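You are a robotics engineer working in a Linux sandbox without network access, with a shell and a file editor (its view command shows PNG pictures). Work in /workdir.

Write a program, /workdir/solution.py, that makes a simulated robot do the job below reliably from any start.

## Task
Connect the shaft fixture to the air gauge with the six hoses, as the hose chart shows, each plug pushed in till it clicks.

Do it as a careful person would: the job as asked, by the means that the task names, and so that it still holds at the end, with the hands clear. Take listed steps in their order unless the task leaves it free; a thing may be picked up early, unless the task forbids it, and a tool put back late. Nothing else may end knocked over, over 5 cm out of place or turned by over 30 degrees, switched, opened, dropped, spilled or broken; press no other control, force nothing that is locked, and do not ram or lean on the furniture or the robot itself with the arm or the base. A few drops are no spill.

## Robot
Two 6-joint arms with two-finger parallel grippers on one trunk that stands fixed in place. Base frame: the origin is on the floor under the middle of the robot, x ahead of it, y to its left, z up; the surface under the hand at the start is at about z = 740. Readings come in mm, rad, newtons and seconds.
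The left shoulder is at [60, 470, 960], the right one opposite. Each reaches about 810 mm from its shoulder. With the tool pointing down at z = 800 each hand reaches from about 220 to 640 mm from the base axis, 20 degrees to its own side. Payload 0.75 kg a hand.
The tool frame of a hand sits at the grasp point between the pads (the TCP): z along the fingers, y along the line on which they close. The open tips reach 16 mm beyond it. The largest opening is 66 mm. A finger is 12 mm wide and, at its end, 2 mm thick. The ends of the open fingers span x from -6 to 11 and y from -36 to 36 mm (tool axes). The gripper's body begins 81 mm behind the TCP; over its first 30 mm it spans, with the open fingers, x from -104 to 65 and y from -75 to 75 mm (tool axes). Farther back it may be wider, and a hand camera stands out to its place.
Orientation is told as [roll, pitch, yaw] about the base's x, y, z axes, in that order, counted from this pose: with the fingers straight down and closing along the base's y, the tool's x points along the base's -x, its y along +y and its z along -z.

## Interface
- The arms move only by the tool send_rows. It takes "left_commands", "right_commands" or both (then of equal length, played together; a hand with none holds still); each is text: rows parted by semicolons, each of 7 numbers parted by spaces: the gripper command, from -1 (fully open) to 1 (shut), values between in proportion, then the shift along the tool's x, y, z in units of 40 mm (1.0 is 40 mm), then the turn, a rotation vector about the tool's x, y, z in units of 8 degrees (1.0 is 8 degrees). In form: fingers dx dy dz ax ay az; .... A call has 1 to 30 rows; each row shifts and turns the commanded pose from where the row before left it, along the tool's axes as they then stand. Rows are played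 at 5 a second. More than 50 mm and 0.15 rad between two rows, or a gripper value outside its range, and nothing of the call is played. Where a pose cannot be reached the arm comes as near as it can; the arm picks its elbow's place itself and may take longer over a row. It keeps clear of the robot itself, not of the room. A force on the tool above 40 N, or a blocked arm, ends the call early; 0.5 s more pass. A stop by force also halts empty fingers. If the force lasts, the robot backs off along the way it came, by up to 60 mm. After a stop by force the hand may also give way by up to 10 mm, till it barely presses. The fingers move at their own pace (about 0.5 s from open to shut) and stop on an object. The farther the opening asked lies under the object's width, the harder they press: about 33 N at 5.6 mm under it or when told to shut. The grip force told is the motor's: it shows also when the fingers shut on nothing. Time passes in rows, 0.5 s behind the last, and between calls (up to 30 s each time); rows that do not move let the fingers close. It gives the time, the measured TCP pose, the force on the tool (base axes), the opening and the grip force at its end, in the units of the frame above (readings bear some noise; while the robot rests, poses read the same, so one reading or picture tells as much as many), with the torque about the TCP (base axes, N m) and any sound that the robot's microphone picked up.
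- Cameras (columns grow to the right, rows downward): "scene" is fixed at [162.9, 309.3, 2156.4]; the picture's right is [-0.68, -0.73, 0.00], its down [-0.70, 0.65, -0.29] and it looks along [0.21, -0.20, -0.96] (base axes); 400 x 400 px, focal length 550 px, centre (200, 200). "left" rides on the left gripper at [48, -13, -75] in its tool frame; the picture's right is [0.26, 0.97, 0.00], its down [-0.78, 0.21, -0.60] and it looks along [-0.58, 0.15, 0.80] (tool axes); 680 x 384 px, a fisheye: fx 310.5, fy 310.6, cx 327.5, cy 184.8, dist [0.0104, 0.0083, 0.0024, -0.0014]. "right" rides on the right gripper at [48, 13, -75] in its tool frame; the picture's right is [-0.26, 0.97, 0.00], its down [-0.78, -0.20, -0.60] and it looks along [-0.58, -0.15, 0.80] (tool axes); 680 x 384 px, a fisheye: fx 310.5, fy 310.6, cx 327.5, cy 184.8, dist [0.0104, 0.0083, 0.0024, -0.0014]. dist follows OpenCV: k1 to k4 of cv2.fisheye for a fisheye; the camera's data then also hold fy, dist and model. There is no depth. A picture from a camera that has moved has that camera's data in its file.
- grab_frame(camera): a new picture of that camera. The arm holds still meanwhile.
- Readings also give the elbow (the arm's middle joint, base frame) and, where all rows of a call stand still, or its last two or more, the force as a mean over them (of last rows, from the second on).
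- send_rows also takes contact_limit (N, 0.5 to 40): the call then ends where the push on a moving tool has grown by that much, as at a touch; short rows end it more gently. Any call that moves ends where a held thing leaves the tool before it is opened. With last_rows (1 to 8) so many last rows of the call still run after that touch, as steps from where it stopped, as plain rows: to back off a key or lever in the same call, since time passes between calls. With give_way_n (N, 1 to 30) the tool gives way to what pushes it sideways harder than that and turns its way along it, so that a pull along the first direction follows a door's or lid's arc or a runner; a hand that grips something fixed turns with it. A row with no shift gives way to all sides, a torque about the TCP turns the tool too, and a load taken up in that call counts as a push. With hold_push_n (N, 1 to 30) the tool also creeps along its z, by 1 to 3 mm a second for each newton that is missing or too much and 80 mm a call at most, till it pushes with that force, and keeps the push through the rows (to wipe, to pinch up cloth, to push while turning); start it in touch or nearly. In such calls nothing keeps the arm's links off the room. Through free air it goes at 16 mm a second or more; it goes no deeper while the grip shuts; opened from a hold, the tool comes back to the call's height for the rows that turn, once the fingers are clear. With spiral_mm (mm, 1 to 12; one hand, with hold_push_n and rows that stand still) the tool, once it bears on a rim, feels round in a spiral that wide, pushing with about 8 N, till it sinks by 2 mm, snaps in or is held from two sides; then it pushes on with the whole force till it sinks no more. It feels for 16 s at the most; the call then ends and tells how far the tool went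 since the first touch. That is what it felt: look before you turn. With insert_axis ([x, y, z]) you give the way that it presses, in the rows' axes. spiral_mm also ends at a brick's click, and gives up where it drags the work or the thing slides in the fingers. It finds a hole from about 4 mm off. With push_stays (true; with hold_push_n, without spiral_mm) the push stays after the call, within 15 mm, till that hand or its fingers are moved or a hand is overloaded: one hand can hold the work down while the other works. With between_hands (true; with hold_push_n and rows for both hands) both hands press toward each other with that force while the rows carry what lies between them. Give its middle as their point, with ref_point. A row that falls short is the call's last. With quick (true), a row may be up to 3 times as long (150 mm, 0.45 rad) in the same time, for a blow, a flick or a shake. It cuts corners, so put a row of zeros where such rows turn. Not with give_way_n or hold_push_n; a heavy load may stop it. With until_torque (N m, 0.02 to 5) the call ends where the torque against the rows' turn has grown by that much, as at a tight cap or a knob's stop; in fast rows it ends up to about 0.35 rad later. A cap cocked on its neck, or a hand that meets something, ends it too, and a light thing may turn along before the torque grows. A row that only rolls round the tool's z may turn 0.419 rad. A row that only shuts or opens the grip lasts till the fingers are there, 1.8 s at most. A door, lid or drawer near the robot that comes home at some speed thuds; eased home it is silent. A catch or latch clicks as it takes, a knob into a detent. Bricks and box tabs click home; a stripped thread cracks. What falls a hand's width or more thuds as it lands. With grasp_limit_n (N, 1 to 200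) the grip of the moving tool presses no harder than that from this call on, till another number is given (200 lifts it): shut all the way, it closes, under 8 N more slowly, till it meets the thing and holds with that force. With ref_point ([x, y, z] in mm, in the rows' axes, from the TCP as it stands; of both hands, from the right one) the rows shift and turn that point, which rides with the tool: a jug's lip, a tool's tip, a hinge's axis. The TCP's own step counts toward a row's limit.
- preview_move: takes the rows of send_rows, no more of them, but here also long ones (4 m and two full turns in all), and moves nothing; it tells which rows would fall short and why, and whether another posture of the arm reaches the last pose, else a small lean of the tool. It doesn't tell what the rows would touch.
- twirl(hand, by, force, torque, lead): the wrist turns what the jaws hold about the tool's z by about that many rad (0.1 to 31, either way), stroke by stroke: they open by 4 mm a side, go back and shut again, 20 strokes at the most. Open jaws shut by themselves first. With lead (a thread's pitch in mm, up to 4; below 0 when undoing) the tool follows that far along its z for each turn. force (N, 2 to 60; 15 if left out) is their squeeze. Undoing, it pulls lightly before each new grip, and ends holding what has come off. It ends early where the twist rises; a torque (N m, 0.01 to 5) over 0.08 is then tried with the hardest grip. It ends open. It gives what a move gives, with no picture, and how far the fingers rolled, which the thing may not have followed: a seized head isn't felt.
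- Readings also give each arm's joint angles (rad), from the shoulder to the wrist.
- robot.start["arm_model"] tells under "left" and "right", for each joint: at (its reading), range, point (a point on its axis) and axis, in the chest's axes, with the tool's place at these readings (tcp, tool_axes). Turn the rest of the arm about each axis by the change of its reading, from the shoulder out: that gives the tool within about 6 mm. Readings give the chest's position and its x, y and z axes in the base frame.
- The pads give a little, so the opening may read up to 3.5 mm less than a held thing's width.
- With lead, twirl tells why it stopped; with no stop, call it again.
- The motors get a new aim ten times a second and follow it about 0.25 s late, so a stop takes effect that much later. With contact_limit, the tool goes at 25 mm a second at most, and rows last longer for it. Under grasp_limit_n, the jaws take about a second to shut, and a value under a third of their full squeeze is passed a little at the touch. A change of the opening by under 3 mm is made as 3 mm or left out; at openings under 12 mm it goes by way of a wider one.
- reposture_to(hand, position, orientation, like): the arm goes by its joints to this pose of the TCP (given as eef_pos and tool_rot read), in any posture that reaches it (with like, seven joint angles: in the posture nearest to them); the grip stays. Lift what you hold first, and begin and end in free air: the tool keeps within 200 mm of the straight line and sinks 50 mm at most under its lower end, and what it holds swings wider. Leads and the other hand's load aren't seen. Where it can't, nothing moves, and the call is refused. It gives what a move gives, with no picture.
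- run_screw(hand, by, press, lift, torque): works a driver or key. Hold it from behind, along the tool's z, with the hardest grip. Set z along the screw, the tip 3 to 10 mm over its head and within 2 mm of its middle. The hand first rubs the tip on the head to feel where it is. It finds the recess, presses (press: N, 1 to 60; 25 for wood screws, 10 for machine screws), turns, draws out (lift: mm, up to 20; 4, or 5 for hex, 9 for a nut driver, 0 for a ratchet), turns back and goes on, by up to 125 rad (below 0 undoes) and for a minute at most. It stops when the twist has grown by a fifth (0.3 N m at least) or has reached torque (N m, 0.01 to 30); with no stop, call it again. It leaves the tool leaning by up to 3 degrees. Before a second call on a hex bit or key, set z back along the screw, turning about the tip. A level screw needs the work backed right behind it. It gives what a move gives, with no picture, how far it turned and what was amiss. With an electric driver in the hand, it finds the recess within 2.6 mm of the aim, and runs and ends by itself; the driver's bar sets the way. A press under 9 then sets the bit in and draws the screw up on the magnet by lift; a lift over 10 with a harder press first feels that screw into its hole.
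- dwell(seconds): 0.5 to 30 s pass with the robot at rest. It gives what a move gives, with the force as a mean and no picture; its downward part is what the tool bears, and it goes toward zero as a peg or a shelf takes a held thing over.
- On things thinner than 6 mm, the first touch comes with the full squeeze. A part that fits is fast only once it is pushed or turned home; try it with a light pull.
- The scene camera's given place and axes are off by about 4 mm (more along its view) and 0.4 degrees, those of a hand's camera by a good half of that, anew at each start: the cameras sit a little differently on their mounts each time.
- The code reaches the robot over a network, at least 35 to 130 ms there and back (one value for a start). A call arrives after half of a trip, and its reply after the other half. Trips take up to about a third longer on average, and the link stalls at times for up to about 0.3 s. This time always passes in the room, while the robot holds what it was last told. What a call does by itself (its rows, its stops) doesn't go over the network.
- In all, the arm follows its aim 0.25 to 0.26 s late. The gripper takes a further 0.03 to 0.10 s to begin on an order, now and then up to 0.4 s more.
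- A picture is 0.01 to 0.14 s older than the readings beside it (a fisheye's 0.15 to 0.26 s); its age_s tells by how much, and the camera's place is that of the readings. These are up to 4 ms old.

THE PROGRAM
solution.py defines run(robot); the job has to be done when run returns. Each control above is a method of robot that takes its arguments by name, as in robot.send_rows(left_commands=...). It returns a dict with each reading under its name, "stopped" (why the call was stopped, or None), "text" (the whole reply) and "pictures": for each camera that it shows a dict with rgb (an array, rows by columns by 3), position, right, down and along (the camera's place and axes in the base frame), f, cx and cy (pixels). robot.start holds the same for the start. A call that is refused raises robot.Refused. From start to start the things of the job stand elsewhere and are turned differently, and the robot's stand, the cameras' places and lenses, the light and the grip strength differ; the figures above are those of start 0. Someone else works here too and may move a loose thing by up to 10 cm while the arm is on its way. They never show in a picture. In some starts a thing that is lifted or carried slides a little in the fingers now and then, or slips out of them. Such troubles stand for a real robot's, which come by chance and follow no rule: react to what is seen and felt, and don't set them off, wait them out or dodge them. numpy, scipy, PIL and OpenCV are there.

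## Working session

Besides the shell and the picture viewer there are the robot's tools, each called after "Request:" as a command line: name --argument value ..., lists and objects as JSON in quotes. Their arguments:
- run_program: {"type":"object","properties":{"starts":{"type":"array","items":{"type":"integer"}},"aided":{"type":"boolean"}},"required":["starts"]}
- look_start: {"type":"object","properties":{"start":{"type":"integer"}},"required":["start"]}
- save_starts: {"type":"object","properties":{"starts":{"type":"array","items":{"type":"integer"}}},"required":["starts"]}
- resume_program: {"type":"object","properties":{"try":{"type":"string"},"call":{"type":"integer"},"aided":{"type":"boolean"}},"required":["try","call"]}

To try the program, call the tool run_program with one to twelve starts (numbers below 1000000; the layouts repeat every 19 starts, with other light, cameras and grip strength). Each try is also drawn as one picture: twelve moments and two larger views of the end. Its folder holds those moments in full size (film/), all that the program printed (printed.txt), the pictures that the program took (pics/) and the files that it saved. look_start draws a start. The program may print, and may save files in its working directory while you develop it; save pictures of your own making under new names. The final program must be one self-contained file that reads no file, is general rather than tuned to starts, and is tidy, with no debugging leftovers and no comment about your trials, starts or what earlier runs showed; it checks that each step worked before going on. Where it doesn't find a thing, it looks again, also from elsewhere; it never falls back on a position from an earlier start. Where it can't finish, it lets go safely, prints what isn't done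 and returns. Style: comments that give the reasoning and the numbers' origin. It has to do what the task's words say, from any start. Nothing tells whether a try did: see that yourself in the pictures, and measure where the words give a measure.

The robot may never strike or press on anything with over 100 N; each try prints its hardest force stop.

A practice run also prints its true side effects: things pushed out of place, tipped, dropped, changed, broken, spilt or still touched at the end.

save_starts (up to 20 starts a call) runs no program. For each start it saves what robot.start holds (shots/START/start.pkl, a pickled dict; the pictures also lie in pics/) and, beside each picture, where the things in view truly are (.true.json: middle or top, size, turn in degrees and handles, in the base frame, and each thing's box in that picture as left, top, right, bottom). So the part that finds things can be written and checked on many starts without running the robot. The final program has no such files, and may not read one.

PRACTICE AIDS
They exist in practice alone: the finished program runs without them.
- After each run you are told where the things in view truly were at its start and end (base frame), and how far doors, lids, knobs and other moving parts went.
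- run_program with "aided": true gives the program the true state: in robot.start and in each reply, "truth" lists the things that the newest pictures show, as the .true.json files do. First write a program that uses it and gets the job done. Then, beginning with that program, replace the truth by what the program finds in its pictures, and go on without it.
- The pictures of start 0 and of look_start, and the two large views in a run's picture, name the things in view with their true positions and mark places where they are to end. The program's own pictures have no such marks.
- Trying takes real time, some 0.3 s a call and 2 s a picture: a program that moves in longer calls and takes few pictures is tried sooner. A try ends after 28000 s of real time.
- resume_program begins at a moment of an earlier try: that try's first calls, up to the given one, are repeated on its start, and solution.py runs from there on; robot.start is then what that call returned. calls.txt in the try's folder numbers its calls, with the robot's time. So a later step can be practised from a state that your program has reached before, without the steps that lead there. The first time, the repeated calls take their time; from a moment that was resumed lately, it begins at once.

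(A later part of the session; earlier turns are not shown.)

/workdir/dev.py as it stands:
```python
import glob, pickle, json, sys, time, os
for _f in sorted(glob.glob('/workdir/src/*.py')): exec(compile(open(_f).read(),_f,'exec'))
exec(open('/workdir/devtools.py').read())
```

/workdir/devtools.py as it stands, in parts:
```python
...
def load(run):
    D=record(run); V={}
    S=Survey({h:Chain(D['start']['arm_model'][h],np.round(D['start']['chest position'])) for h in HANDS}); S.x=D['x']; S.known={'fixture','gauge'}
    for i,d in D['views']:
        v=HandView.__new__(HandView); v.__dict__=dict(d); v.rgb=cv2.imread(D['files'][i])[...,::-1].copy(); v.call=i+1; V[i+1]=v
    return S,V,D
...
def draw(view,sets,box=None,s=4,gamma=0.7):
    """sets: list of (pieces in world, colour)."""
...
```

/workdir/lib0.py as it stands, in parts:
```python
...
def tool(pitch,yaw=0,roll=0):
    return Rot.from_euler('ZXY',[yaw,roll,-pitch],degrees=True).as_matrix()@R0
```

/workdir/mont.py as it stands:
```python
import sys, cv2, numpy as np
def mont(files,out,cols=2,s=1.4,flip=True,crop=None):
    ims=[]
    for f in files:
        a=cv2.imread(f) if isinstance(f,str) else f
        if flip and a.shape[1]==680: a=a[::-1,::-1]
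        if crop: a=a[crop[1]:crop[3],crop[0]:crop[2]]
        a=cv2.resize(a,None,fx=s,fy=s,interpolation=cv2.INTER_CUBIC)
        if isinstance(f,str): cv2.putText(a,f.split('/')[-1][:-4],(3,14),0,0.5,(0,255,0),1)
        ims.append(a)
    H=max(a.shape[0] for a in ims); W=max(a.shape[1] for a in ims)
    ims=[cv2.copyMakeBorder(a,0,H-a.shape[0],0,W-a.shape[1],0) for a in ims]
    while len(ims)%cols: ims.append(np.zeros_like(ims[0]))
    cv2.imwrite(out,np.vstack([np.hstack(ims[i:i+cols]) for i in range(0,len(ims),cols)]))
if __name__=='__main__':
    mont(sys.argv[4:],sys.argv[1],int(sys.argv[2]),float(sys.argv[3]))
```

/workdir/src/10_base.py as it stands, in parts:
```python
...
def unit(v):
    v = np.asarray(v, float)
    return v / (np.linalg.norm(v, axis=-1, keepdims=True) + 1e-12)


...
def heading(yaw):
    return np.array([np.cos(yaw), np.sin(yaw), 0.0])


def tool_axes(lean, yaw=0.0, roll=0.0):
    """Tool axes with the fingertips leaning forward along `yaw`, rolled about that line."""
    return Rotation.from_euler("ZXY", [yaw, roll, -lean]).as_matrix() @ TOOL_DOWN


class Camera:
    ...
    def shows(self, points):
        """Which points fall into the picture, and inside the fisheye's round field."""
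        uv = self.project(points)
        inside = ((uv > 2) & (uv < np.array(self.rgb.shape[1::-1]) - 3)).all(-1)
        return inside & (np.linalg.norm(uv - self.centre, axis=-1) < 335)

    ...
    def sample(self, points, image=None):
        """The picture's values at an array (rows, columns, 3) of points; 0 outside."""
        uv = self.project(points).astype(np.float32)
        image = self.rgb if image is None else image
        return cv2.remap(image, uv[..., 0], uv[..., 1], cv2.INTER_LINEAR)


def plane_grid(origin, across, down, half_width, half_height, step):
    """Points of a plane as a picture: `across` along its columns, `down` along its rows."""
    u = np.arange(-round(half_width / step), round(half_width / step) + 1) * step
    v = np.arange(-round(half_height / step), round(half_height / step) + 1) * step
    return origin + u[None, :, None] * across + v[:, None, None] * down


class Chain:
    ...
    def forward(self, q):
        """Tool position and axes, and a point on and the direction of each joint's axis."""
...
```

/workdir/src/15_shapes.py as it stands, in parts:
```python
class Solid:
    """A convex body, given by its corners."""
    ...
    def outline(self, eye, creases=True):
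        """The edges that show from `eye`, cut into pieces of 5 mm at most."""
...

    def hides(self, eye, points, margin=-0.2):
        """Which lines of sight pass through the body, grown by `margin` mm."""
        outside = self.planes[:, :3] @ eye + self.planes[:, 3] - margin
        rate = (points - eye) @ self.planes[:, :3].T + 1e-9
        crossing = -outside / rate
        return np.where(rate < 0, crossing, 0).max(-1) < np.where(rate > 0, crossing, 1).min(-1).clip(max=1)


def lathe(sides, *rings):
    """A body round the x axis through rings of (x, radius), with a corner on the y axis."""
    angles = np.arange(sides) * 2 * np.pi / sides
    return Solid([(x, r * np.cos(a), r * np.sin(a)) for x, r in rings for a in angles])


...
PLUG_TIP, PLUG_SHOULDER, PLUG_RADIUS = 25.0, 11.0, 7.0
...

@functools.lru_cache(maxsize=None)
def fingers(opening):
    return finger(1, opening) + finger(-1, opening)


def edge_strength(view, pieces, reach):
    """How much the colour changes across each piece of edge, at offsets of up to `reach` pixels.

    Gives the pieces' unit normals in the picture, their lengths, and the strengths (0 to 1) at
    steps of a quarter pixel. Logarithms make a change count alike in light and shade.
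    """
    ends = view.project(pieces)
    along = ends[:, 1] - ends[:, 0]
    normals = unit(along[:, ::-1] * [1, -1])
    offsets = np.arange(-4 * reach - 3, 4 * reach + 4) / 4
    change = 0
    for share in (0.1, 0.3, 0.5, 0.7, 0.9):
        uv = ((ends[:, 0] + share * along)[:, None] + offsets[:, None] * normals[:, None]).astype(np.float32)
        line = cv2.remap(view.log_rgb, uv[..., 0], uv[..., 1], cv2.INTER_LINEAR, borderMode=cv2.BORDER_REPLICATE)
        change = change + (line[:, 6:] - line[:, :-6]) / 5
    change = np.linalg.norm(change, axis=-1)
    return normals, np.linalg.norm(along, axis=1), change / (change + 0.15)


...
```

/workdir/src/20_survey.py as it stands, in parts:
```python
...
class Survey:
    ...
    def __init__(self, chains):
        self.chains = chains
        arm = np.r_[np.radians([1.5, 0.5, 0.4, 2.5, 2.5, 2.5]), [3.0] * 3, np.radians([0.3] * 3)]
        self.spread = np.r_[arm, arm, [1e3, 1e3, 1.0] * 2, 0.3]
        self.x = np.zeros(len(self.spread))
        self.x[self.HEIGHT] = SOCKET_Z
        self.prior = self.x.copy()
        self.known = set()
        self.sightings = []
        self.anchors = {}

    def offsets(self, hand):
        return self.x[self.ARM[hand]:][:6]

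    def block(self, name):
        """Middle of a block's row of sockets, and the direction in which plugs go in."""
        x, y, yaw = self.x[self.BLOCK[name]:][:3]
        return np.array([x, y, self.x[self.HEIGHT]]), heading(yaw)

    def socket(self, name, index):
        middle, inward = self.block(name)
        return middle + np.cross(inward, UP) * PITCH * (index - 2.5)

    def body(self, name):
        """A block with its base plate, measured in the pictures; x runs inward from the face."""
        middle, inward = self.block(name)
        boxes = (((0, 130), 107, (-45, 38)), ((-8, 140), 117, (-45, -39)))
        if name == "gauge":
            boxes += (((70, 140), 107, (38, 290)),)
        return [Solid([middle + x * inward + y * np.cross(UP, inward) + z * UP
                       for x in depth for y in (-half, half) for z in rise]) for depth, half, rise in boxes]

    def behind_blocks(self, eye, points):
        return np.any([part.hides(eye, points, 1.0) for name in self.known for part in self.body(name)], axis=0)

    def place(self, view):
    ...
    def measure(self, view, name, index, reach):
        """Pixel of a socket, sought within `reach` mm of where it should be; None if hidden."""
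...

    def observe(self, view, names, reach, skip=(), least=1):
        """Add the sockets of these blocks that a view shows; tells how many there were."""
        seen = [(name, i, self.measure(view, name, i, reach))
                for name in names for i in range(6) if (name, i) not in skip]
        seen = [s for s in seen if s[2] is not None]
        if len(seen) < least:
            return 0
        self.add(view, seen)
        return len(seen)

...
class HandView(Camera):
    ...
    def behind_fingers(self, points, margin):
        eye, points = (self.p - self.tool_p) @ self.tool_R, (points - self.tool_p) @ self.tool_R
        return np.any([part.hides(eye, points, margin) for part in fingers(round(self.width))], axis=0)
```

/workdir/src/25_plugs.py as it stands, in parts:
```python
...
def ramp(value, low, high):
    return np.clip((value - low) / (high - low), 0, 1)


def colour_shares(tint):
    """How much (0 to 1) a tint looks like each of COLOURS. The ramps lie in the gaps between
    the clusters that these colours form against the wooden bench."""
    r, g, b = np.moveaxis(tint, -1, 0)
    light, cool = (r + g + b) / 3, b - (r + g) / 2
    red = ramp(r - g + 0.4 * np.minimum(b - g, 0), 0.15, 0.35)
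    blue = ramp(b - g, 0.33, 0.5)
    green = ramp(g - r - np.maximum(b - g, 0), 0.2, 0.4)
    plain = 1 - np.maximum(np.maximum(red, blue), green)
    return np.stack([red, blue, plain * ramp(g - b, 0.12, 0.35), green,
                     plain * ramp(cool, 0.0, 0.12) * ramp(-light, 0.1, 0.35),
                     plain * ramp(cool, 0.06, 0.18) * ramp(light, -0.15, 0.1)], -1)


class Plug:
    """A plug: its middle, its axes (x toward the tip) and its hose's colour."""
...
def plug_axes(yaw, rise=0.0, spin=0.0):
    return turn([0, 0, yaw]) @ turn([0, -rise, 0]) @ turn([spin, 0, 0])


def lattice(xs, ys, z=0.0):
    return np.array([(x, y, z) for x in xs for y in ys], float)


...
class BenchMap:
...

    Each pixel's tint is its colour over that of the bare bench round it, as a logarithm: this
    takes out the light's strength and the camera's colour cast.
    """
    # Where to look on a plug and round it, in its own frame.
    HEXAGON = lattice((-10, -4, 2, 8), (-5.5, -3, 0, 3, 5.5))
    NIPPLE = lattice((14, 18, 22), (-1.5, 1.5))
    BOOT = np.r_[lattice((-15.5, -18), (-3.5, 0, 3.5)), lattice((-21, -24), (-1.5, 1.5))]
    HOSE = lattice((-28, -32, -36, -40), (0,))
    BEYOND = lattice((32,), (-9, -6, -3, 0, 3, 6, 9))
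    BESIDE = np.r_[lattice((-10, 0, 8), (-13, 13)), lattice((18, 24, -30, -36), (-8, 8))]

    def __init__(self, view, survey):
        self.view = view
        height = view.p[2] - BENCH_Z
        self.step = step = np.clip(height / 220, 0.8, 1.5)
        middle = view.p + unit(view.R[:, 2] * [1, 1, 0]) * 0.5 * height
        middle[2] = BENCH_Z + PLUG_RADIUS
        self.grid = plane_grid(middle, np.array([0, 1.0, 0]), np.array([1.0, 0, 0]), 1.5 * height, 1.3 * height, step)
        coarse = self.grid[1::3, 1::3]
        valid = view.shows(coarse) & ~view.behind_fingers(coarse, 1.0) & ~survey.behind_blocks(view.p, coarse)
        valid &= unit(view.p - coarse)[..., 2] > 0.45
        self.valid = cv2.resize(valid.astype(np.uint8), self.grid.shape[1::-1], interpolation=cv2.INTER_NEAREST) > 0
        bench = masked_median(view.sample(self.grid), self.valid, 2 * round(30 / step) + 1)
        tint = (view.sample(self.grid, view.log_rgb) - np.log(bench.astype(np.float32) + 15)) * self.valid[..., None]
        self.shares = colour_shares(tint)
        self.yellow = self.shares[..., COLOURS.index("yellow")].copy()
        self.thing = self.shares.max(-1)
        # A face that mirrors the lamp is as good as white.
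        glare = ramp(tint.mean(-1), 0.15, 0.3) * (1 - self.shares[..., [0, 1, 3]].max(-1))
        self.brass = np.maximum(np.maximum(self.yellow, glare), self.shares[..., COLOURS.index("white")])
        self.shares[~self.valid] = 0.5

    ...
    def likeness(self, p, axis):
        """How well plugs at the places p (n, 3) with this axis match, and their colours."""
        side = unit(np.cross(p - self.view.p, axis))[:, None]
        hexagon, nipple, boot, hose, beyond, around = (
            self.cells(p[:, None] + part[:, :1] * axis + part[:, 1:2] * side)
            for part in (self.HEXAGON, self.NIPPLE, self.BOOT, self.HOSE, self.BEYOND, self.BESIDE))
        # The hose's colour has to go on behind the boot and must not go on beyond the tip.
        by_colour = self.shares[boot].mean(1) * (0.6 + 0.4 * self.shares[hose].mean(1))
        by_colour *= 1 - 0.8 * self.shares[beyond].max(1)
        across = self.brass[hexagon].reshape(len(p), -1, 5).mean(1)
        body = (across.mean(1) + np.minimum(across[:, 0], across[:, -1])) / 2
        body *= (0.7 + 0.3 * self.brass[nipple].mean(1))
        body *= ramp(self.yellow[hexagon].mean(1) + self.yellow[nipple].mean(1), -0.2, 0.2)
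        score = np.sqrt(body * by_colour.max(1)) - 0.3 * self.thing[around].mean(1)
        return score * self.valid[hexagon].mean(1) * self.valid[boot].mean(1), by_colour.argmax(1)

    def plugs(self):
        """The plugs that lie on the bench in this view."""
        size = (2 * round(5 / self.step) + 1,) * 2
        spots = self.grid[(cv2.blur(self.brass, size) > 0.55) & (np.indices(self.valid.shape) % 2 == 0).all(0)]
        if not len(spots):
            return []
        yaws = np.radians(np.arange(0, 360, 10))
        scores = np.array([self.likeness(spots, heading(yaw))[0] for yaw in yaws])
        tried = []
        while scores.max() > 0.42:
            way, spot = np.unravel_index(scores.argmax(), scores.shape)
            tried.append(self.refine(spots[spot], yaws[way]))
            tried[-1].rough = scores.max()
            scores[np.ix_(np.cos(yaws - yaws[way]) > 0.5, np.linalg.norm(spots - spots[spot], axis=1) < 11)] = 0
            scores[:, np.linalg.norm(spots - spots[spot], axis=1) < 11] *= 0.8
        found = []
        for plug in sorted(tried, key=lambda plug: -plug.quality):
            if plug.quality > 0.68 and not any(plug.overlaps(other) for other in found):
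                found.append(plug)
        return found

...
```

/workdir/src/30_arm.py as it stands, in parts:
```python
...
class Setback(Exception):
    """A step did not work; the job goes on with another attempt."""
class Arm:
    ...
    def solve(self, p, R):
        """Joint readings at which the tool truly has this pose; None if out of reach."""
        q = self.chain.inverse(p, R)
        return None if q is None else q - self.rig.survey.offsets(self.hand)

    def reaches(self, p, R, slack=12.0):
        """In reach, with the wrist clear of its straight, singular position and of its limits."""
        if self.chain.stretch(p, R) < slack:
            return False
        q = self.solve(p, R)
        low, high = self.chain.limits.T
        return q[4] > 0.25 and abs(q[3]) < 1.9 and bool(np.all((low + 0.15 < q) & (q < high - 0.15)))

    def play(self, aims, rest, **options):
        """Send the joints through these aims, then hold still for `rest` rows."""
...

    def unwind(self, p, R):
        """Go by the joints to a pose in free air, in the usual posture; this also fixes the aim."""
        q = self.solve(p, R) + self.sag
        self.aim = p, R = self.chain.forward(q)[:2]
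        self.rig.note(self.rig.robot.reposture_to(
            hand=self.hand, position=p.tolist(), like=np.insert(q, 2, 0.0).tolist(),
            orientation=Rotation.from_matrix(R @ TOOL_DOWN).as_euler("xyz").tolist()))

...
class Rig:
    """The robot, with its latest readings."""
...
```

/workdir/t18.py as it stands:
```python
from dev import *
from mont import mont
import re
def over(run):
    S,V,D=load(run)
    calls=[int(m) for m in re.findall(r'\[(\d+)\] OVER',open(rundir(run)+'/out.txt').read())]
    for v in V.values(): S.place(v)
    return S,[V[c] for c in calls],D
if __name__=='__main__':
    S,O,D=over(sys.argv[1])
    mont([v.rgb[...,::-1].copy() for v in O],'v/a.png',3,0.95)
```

View /workdir/v/b.png

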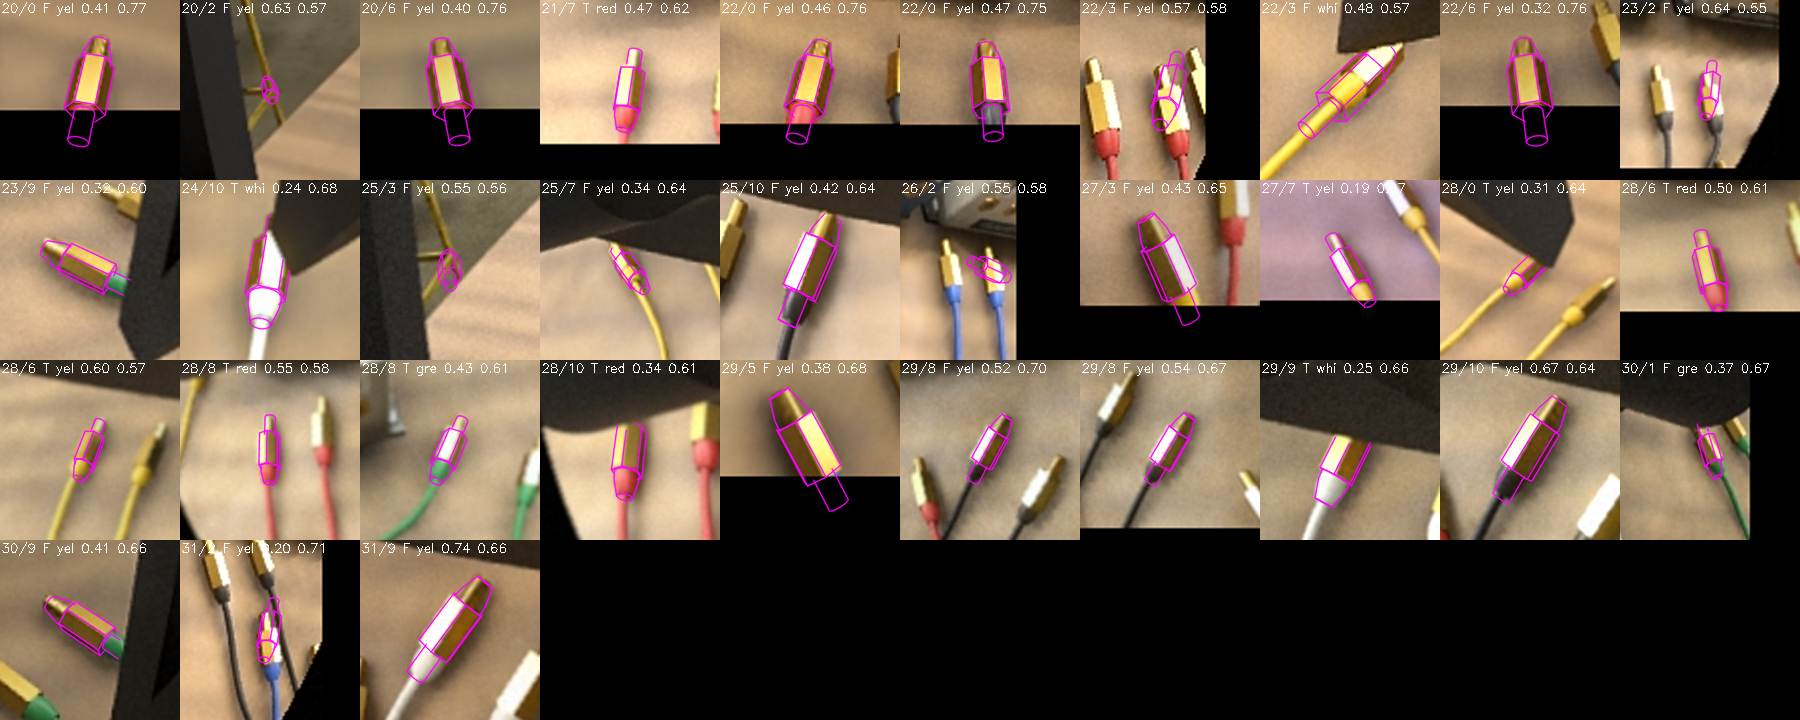

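```bash
cd /workdir && python - <<'E'
s=open('src/25_plugs.py').read()
s=s.replace("HOSE = lattice((-28, -32, -36, -40), (0,))","HOSE = lattice((-30, -35, -40), (-4, -2, 0, 2, 4))")
s=s.replace("by_colour = self.shares[boot].mean(1) * (0.6 + 0.4 * self.shares[hose].mean(1))","""by_hose = self.shares[hose].reshape(len(p), 3, 5, -1).max(2).mean(1)
        by_colour = self.shares[boot].mean(1) * (0.1 + 0.9 * by_hose)""")
s=s.replace("ramp(cool, 0.0, 0.12) * ramp(-light, 0.1, 0.35)","ramp(cool - 0.15 * light, 0.05, 0.17) * ramp(-light, 0.1, 0.35)")
s=s.replace("while scores.max() > 0.42","while scores.max() > 0.38")
s=s.replace("if plug.quality > 0.68 and","if plug.quality > 0.7 and plug.score > 0.3 and")
s=s.replace("* self.valid[hexagon].mean(1) * self.valid[boot].mean(1)","* self.valid[hexagon].mean(1) * self.valid[boot].mean(1) * ramp(self.valid[nipple].mean(1), -1, 1)")
open('src/25_plugs.py','w').write(s)
E
time python t22.py
```

```text
012_start20 no ref green [ 533. -473.  747.]
012_start21 no ref green [ 558. -488.  747.]
012_start21 miss 7 yellow [472.99 275.67 747.03] 0.66 (array([0.43]), array([2]))
012_start23 no ref green [ 507. -495.  747.]
013_start24 miss 5 black [488.92   7.76 747.03] 0.79 (array([0.32]), array([4]))
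013_start28 miss 6 green [ 514.15 -372.98  747.04] 0.6 (array([0.39]), array([3]))
013_start28 miss 6 white [ 381.03 -260.32  747.05] 0.78 (array([0.11]), array([5]))
013_start28 miss 7 white [ 381.03 -260.32  747.05] 0.8 (array([0.28]), array([5]))
013_start28 miss 8 green [ 482.12 -417.66  747.04] 0.84 (array([0.41]), array([3]))
013_start28 miss 11 white [ 381.03 -260.32  747.05] 0.65 (array([0.17]), array([5]))
819 10
18
real	1m35.147s
user	2m18.025s
sys	0m3.799s
```

View /workdir/v/b.png

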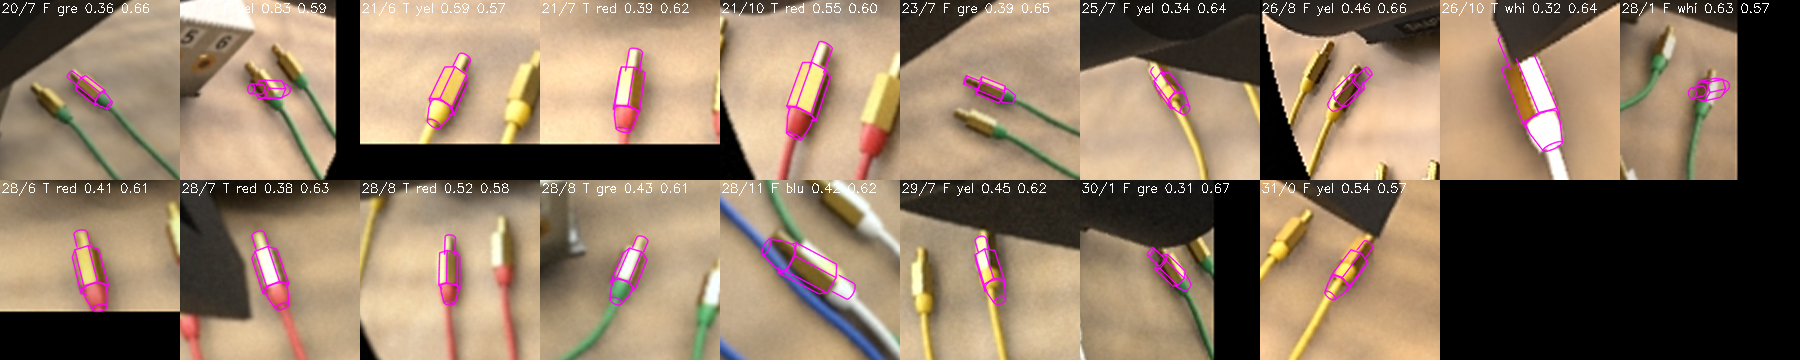

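```bash
cd /workdir && cat runs/009_start0/solution.py | head -70; cat > t23.py <<'E'
from t18 import *
S,O,D=over('013_start30')
print(S.chains['left'].limits,S.chains['right'].limits)
ims=[]
for i in (0,4,9,10):
    v=O[i]; P=np.concatenate([s.outline(v.p) for n in S.known for s in S.body(n)])
    ims.append(draw(v,[(P,(255,0,255))],(0,0,680,384),1.4,0.6))
mont(ims,'v/a.png',2,1,flip=False)
E
python t23.py
```

```text
import sys; sys.path.insert(0,'/workdir')
from dev import *
D=np.radians
K=np.array([70,265,227,57,180,20.])
def run(robot):
    robot=Rec(robot); rig=restore(robot,'005_start0',40); L=rig.arms['left']; S=rig.survey; log=robot.log; V=[]
    L.aim=(L.read_pose()[0]+[0.1,0.5,-1.8],L.read_pose()[1])
    try:
        s=S.socket('fixture',0); inw=S.block('fixture')[1]; lean=D(25); R2=tool_axes(lean,np.arctan2(inw[1],inw[0]))
        p0=L.pose()[0]
        X0=np.array([-5,5,-6,-3,-5,-3])/1000*0
        def push(F,side):
            d=(L.pose()[0]-p0)@inw
            q=L.solve(p0+inw*d,R2); p,R,pts,ax=L.chain.forward(q+S.offsets('left')); rows=[]
            for fy,fz in side:
                tau=np.cross(ax,s-pts)@(inw*F+[0,fy,fz])/1000
                rows+=L.rows_to(*L.chain.forward(q+tau/K+X0)[:2],10)
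            r=L.play(rows,4); log(F,side,(tau/K*1000).round(0),status(L)[:150],(L.pose()[0]-p0).round(1),r.get('left_mean force'),r['left_wrist_torque'],r.get('heard'))
            return r.get('heard') or r['stopped']
        for F,sy in ((10,0),(20,0),(24,-4),(26,-5),(28,-6),(30,-7),(32,-8),(34,-9),(36,-10),(38,-12)):
            if push(F,[(sy,0)]): break
            if (L.pose()[0]-p0)@inw>5: break
        L.move((p0+inw*((L.pose()[0]-p0)@inw),R2),step=10); log(status(L)); V.append(L.look())
        L.grip(24,4); log(status(L))
    finally: keep(rig,V)
[[-3.05  3.05]
 [-1.82  1.22]
 [ 0.03  3.11]
 [-3.05  3.05]
 [-1.83  2.2 ]
 [-3.05  3.05]] [[-3.05  3.05]
 [-1.82  1.22]
 [ 0.03  3.11]
 [-3.05  3.05]
 [-1.83  2.2 ]
 [-3.05  3.05]]
```

View /workdir/v/a.png

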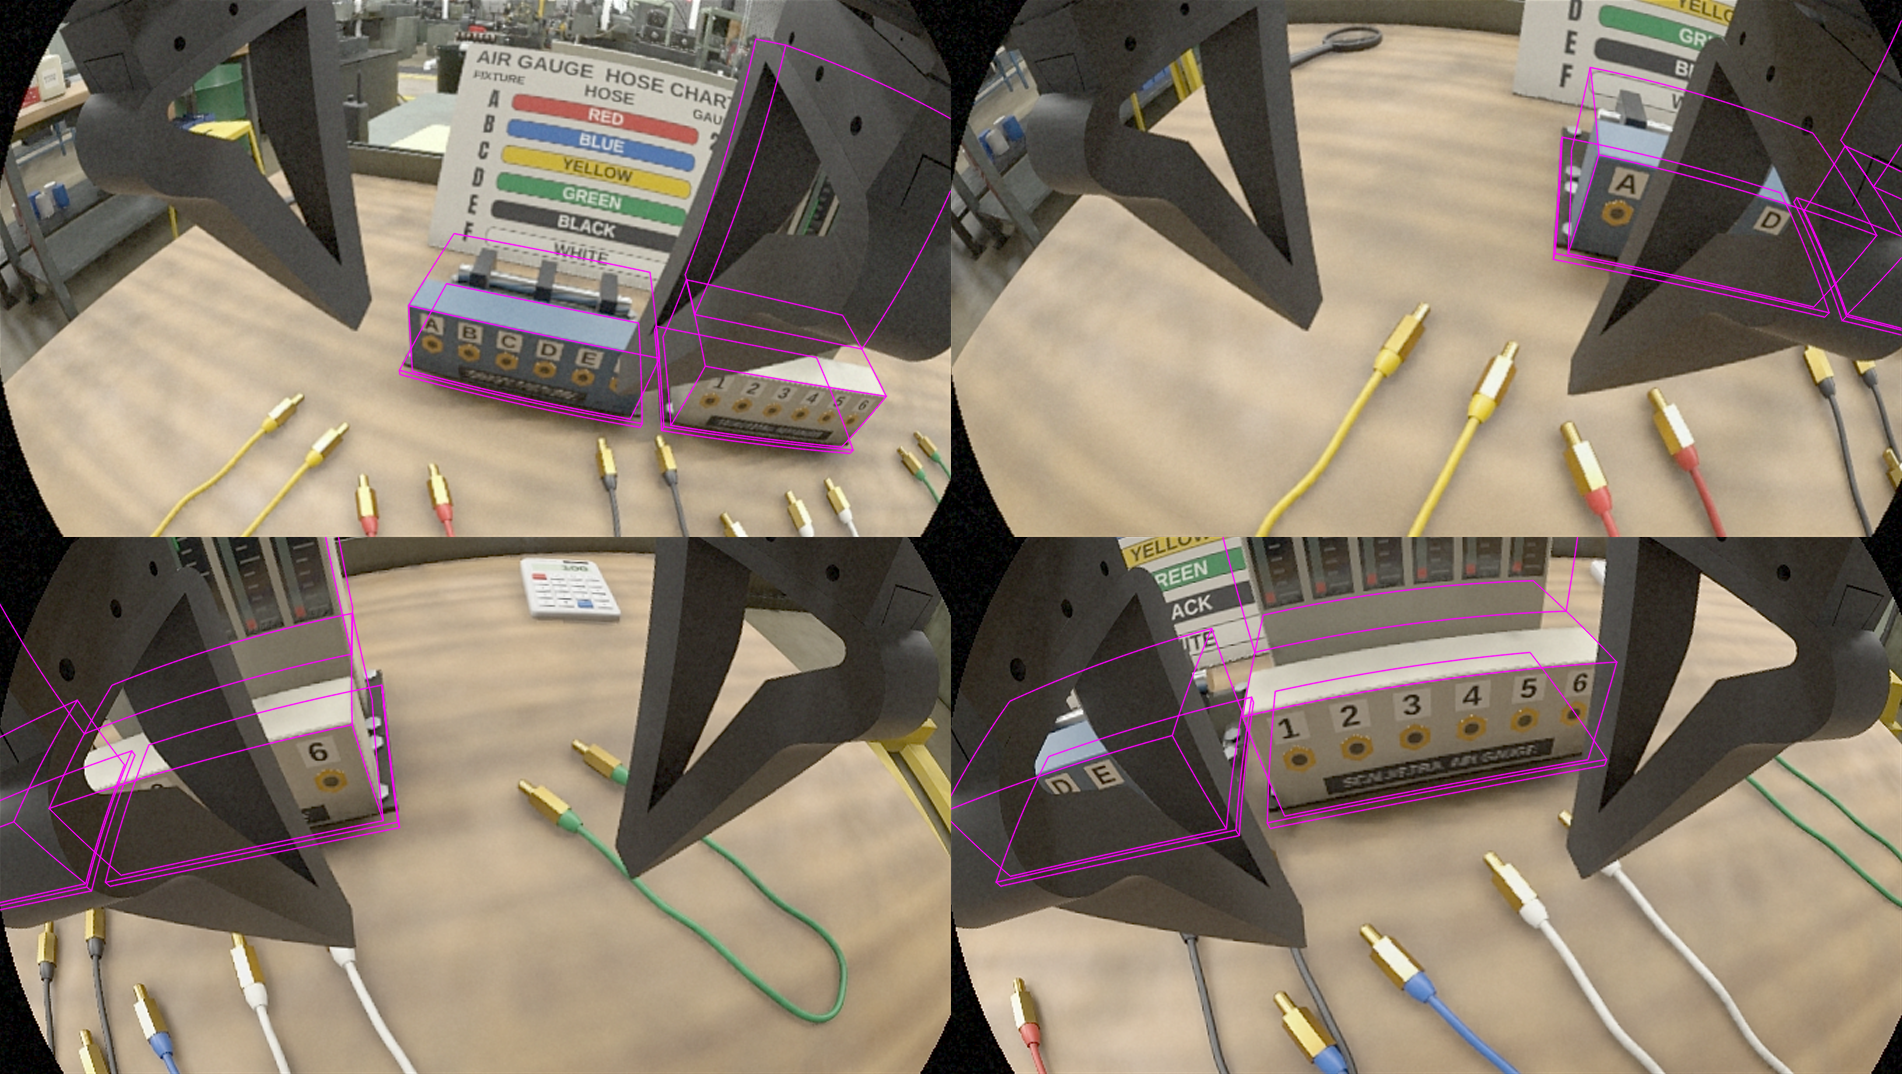

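```bash
cd /workdir && cat > t24.py <<'E'
from t18 import *
def ncc(views,g):
    A=[];M=1
    for v in views:
        a=v.sample(g).astype(np.float32).mean(-1); a=a-cv2.GaussianBlur(a,(0,0),6); A.append(a); M=M*(v.shows(g)&~v.behind_fingers(g,3))
    M=M>0
    return np.corrcoef(A[0][M],A[1][M])[0,1] if M.sum()>500 else -1
ims=[]
for k in (30,25,29,27):
    S,V,D=load(f'013_start{k}'); S,O,D=over(f'013_start{k}')
    m,inw=S.block('gauge'); ac=np.cross(inw,UP)
    sc=[(ncc((O[8],O[10]),plane_grid(m+d*inw+100*UP,ac,-UP,100,50,1.5)),d) for d in range(30,110,3)]
    print(k,'tower',max(sc))
    m,inw=S.block('fixture'); ac=np.cross(inw,UP)
    sc=[(ncc((O[0],O[6]),plane_grid(m+d*inw+110*UP,np.cross(heading(np.radians(y)),UP),-UP*np.cos(np.radians(t))-heading(np.radians(y))*np.sin(np.radians(t)),130,80,2)),d,t,y) for d in range(150,330,6) for t in (0,5,10,15,20) for y in (-6,-3,0,3,6)]
    s,d,t,y=max(sc); print('chart',s,d,t,y,m,np.degrees(np.arctan2(inw[1],inw[0])))
    for v in (O[0],O[6]): ims.append(v.sample(plane_grid(m+d*inw+110*UP,np.cross(heading(np.radians(y)),UP),-UP*np.cos(np.radians(t))-heading(np.radians(y))*np.sin(np.radians(t)),230,190,1))[...,::-1].copy())
mont(ims,'v/a.png',4,1,flip=False)
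E
python t24.py
```

```text
30 tower (np.float64(0.8934140380186019), 96)
chart 0.4522549462398435 288 20 -3 [534.33  23.21 785.08] -0.8265702929909066
25 tower (np.float64(0.9168987730565098), 96)
chart 0.8125678869904945 294 20 0 [534.99  27.18 784.96] -0.00612988588338507
29 tower (np.float64(0.8616113837693865), 96)
chart 0.5948850031401152 288 20 3 [532.96  33.17 784.59] 0.5959418070743221
27 tower (np.float64(0.9291090002034064), 99)
chart 0.7869900917593503 192 20 6 [532.56  31.35 785.2 ] 0.5081850591492023
```

View /workdir/v/a.png

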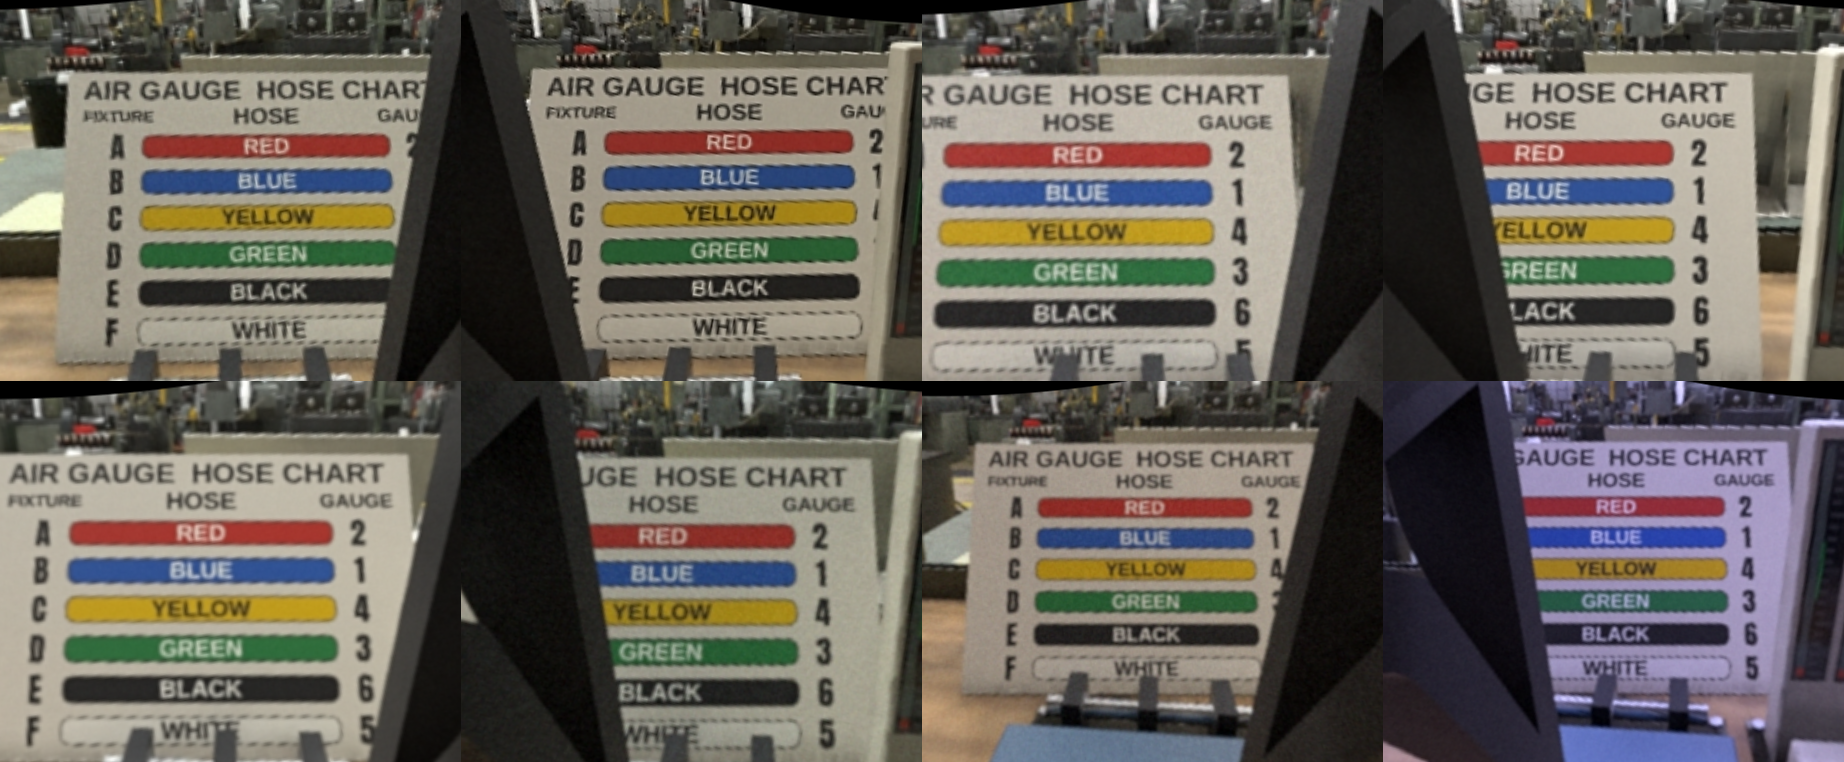

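```bash
cd /workdir && python - <<'E'
s=open('src/20_survey.py').read()
s=s.replace('''        boxes = (((0, 130), 107, (-45, 38)), ((-8, 140), 117, (-45, -39)))
        if name == "gauge":
            boxes += (((70, 140), 107, (38, 290)),)
        return [Solid([middle + x * inward + y * np.cross(UP, inward) + z * UP
                       for x in depth for y in (-half, half) for z in rise]) for depth, half, rise in boxes]

    def behind_blocks(self, eye, points):
        return np.any([part.hides(eye, points, 1.0) for name in self.known for part in self.body(name)], axis=0)
''','''        sizes = [((0, 130), 107, (-45, 38)), ((-4, 140), 119, (-45, -39))]
        if name == "gauge":
            sizes.append(((92, 170), 110, (-45, 300)))
        return [box(middle, inward, *size) for size in sizes]

    def obstacles(self):
        """The blocks and the plugs in them."""
        plugs = [box(self.socket(*socket), self.block(socket[0])[1], (-38, 0), 8, (-8, 8)) for socket in self.filled]
        return plugs + [part for name in sorted(self.known) for part in self.body(name)]
''')
s=s.replace("        self.known = set()\n","        self.known = set()\n        self.filled = {}        # (block, index) -> colour of the plug in that socket\n")
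s=s.replace('''    def observe(self, view, names, reach, skip=(), least=1):
        """Add the sockets of these blocks that a view shows; tells how many there were."""
        seen = [(name, i, self.measure(view, name, i, reach))
                for name in names for i in range(6) if (name, i) not in skip]''','''    def observe(self, view, names, reach, least=1):
        """Add the empty sockets of these blocks that a view shows; tells how many there were."""
        seen = [(name, i, self.measure(view, name, i, reach))
                for name in names for i in range(6) if (name, i) not in self.filled]''')
open('src/20_survey.py','w').write(s)
s=open('src/15_shapes.py').read()
s=s.replace('''def lathe(''','''def box(origin, ahead, depth, half_width, height):
    return Solid([origin + x * ahead + y * np.cross(UP, ahead) + z * UP
                  for x in depth for y in (-half_width, half_width) for z in height])


def lathe(''')
s=s.replace('''    def hides(''','''    def distance(self, points):
        """How far points lie outside, at least; below 0 inside."""
        return (points @ self.planes[:, :3].T + self.planes[:, 3]).max(-1)

    def hides(''')
s=s.replace('''def edge_strength(''','''@functools.lru_cache(maxsize=None)
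def gripper_points(opening):
    """Points along the edges of the fingers and of the gripper's body, in the tool frame."""
    body = Solid([(x, y, z) for x in (-104, 70) for y in (-75, 75) for z in (-81, -160)])
    edges = np.concatenate([part.edges for part in [body, *fingers(opening)]])
    return np.linspace(edges[:, 0], edges[:, 1], 12).reshape(-1, 3)


def edge_strength(''')
open('src/15_shapes.py','w').write(s)
s=open('src/25_plugs.py').read()
s=s.replace(''' & ~survey.behind_blocks(view.p, coarse)
        valid &= unit(view.p - coarse)[..., 2] > 0.45
''',''' & (unit(view.p - coarse)[..., 2] > 0.5)
        for part in survey.obstacles():
            valid[valid] = ~part.hides(view.p, coarse[valid], 1.0)
''')
open('src/25_plugs.py','w').write(s)
s=open('src/30_arm.py').read()
s=s.replace('''    def unwind(''','''    def press(self, p, R, at, forces, rest=1):
        """Hold a pose while the point `at` pushes on what it touches, with one force a row."""
        q = self.solve(p, R)
        if q is None:
            raise Setback("out of reach")
        _, _, points, axes = self.chain.forward(q + self.rig.survey.offsets(self.hand))
        torques = np.asarray(forces) @ np.cross(axes, at - points).T / 1000
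        self.play(q + self.sag + torques / self.STIFFNESS + self.band * np.tanh(torques / 0.3), rest)

    def unwind(''')
open('src/30_arm.py','w').write(s)
E
cat > src/40_grasp.py <<'E'
CARRY_Z = SOCKET_Z + 25         # a carried plug's height: just over the plugged hoses
PICK_OPENING = 25.0             # leaves 4 mm on each side of the hexagon's corners
GRIP_POINT = -4.5               # on the plug's axis; the fingers end 9 mm before a socket's face


class Hold:
    """How a plug lies in the fingers: its middle and its axes in the tool frame."""

    def __init__(self, p, R):
        self.p, self.R = p, R

    @classmethod
    def between(cls, tool, plug):
        return cls((plug.p - tool[0]) @ tool[1], tool[1].T @ plug.R)

    def plug_pose(self, p, R):
        return p + R @ self.p, R @ self.R

    def tool_pose(self, middle, yaw, roll=0.0):
        """The tool's pose that puts the plug level at this place and heading."""
        axis = self.R[:, 0]
        side = unit(np.cross(axis, [0, 0, 1.0]))
        R = plug_axes(yaw, 0, roll) @ np.array([axis, side, np.cross(axis, side)])
        return middle - R @ self.p, R


def grasp_pose(plug, lean, roll, reverse=False):
    """Fingers round the hexagon, as deep as the bench allows."""
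    R = plug_axes(plug.yaw + np.pi * reverse, np.arcsin(plug.R[2, 0]) * (1 - 2 * reverse)) @ tool_axes(lean, 0, roll)
    p = plug.p + GRIP_POINT * plug.R[:, 0] - R @ [2.6, 0, 6]
    lowest = (p + gripper_points(PICK_OPENING) @ R.T)[:, 2].min()
    return p + R[:, 2] * min(0, lowest - BENCH_Z) / -R[2, 2], R


def backed_off(pose, distance):
    return pose[0] - distance * pose[1][:, 2], pose[1]


def clearance(pose, opening, obstacles):
    points = pose[0] + gripper_points(opening) @ pose[1].T
    return min(part.distance(points).min() for part in obstacles)


def socket_roll(arm, socket, hold):
    """The least roll toward its own side with which the arm has length to spare for the push."""
    survey = arm.rig.survey
    inward = survey.block(socket[0])[1]
    for roll, slack in ((0, 45), (5, 42), (10, 38), (15, 34), (20, 22)):
        roll = -arm.side * np.radians(roll)
        poses = [hold.tool_pose(survey.socket(*socket) - gap * inward, np.arctan2(inward[1], inward[0]), roll)
                 for gap in (PLUG_SHOULDER, 70)]
        if all(arm.reaches(*pose, slack) for pose in poses):
            return roll
    return None


def grasps(arm, plug, leans, reverse=False, slack=10):
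    """The grasps that the arm reaches without touching anything, the plainest first."""
    obstacles = arm.rig.survey.obstacles()
    options = [(lean, roll) for lean in leans for roll in (0, -5, 5, -10, 10)]
    for lean, roll in sorted(options, key=lambda o: abs(o[0] - leans[0]) + 1.5 * abs(o[1])):
        pose = grasp_pose(plug, np.radians(lean), np.radians(roll), reverse)
        way = [backed_off(pose, distance) for distance in (0, 35, 70)]
        if all(arm.reaches(*p, slack) for p in way) and min(clearance(p, PICK_OPENING, obstacles) for p in way) > 3:
            yield pose


def grasp_for_socket(arm, plug, socket, slack=10):
    """A lean of 15 degrees or more keeps the flaring fingers off the socket's face."""
    if socket_roll(arm, socket, Hold.between(grasp_pose(plug, np.radians(32), 0), plug)) is None:
        return None
    for pose in grasps(arm, plug, (25, 28, 22, 32, 19, 16), slack=slack):
        if socket_roll(arm, socket, Hold.between(pose, plug)) is not None:
            return pose
    return None
E
cat > t25.py <<'E'
from t18 import *
S,O,D=over('013_start30')
class R0: start=D['start']
rig=Rig(R0); rig.survey.x=S.x; rig.survey.known=S.known
for h,arm in rig.arms.items():
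    for lean in (16,25,32):
        P=Plug(np.array([400,0,747.]),plug_axes(0),'red',1); g=grasp_pose(P,np.radians(lean),0); H=Hold.between(g,P)
        print(h,lean,H.p,[(None if (r:=socket_roll(arm,(n,i),H)) is None else round(np.degrees(r))) for n in('fixture','gauge') for i in range(6)])
print(H.tool_pose(P.p,0),g)
for yaw in (0,30,-30):
  print('yaw',yaw,' y from 320 to -500 step 20')
  for x in range(580,290,-30):
    row=''
    for y in range(320,-520,-20):
        P=Plug(np.array([x,y,747.]),plug_axes(np.radians(yaw)),'red',1)
        l=grasp_for_socket(rig.arms['left'],P,('fixture',1)) is not None; r=grasp_for_socket(rig.arms['right'],P,('gauge',1)) is not None
        row+='.LR#'[l+2*r] if y else '|lr+'[l+2*r]
    print(x,row)
E
time python t25.py
```

```text
left 16 [-1.73  0.   11.45] [0, -5, -10, -20, None, None, None, None, None, None, None, None]
left 25 [-1.48  0.   12.6 ] [0, 0, -5, -15, -20, None, None, None, None, None, None, None]
left 32 [-1.22  0.   13.38] [0, 0, 0, -10, -15, None, None, None, None, None, None, None]
right 16 [-1.73  0.   11.45] [None, None, None, 20, 15, 5, 0, 0, 0, 0, 0, 0]
right 25 [-1.48  0.   12.6 ] [None, None, None, 15, 10, 0, 0, 0, 0, 0, 0, 0]
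right 32 [-1.22  0.   13.38] [None, None, 20, 10, 5, 0, 0, 0, 0, 0, 0, None]
(array([391.88,   0.  , 757.7 ]), array([[-0.85,  0.  ,  0.53],
       [ 0.  ,  1.  ,  0.  ],
       [-0.53,  0.  , -0.85]])) (array([391.88,   0.  , 757.7 ]), array([[-0.85,  0.  ,  0.53],
       [ 0.  ,  1.  ,  0.  ],
       [-0.53,  0.  , -0.85]]))
yaw 0  y from 320 to -500 step 20
580 LLLLLLLL........|...................RRRRRR
550 LLLLLLLL........|..................RRRRRRR
520 LLLLLLLLLLLLLLLL+RRRRRRRRRRRRRRRRRRRRRRRRR
490 LLLLLLLLLLLLLLL#+#RRRRRRRRRRRRRRRRRRRRRRRR
460 LLLLLLLLLLLLLL##+##RRRRRRRRRRRRRRRRRRRRRRR
430 LLLLLLLLLLLLL###+###RRRRRRRRRRRRRRRRRRRRRR
400 LLLLLLLLLLLL####+####RRRRRRRRRRRRRRRRRR..R
370 LLLLLLLLLLLL####+####RRRRRRRRRRRRRRRRR....
340 LLLLLLLLLLL#####+#####RRRRRRRRRRRRRRRRR..R
310 LLLLLLLLLLL#####+#####RRRRRRRRRRRRRRRR....
yaw 30  y from 320 to -500 step 20
580 LLLLLLL.........|..................RRRRRRR
550 LLLLLLLL........|..................RRRRRRR
520 LLLLLLLLLLLLLL..rRRR.RR...........RRRRRRRR
490 LLLLLLLLLLLLL##RrRRRRRRRRRRRRRRRRRRRRRRRRR
460 LLLLLLLLLLLL####+RRRRRRRRRRRRRRRRRRRRRRRRR
430 LLLLLLLLLLL#####+#RRRRRRRRRRRRRRRRRRRRRRRR
400 LLLLLLLLLLL#####+#RRRRRRRRRRRRRRRRRRRRRRRR
370 LLLLLLLLLL######+##RRRRRRRRRRRRRRRRRRRRRRR
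340 LLLLLLLLL#######+###RRRRRRRRRRR...RRRRRRRR
310 LLLLLLLLL#######+###RRRRRRRRRRR...RRRRRRRR
yaw -30  y from 320 to -500 step 20
580 LLLLLLLLL.......|...................RRRRRR
550 LLLLLLLLL.......|...................RRRRRR
520 LLLLLLLLLLLLLLLLl..RRRRR...........RRRRRRR
490 LLLLLLLLLLLLLLLLlL##RRRRRRRRRRRRRRRRRRRRRR
460 LLLLLLLLLLLLLLLL+####RRRRRRRRRRRRRRRRRRRRR
430 LLLLLLLLLLLLLLL#+#####RRRRRRRRRRRRRRRRRRRR
400 LLLLLLLLLLLLLLL#+#####RRRRRRRRRRRRRRRRRRRR
370 LLLLLLLLLLLLLL##+######RRRRRRRRRRRRRRRRRRR
340 LLLLLLLLLLLLL###+#######RRRRRRRRRRRRRRRRRR
310 LLLLLLLLLLLLL###+#######RRRRRRRRRRRRRRRRRR
real	0m20.917s
user	0m20.939s
sys	0m0.132s
```

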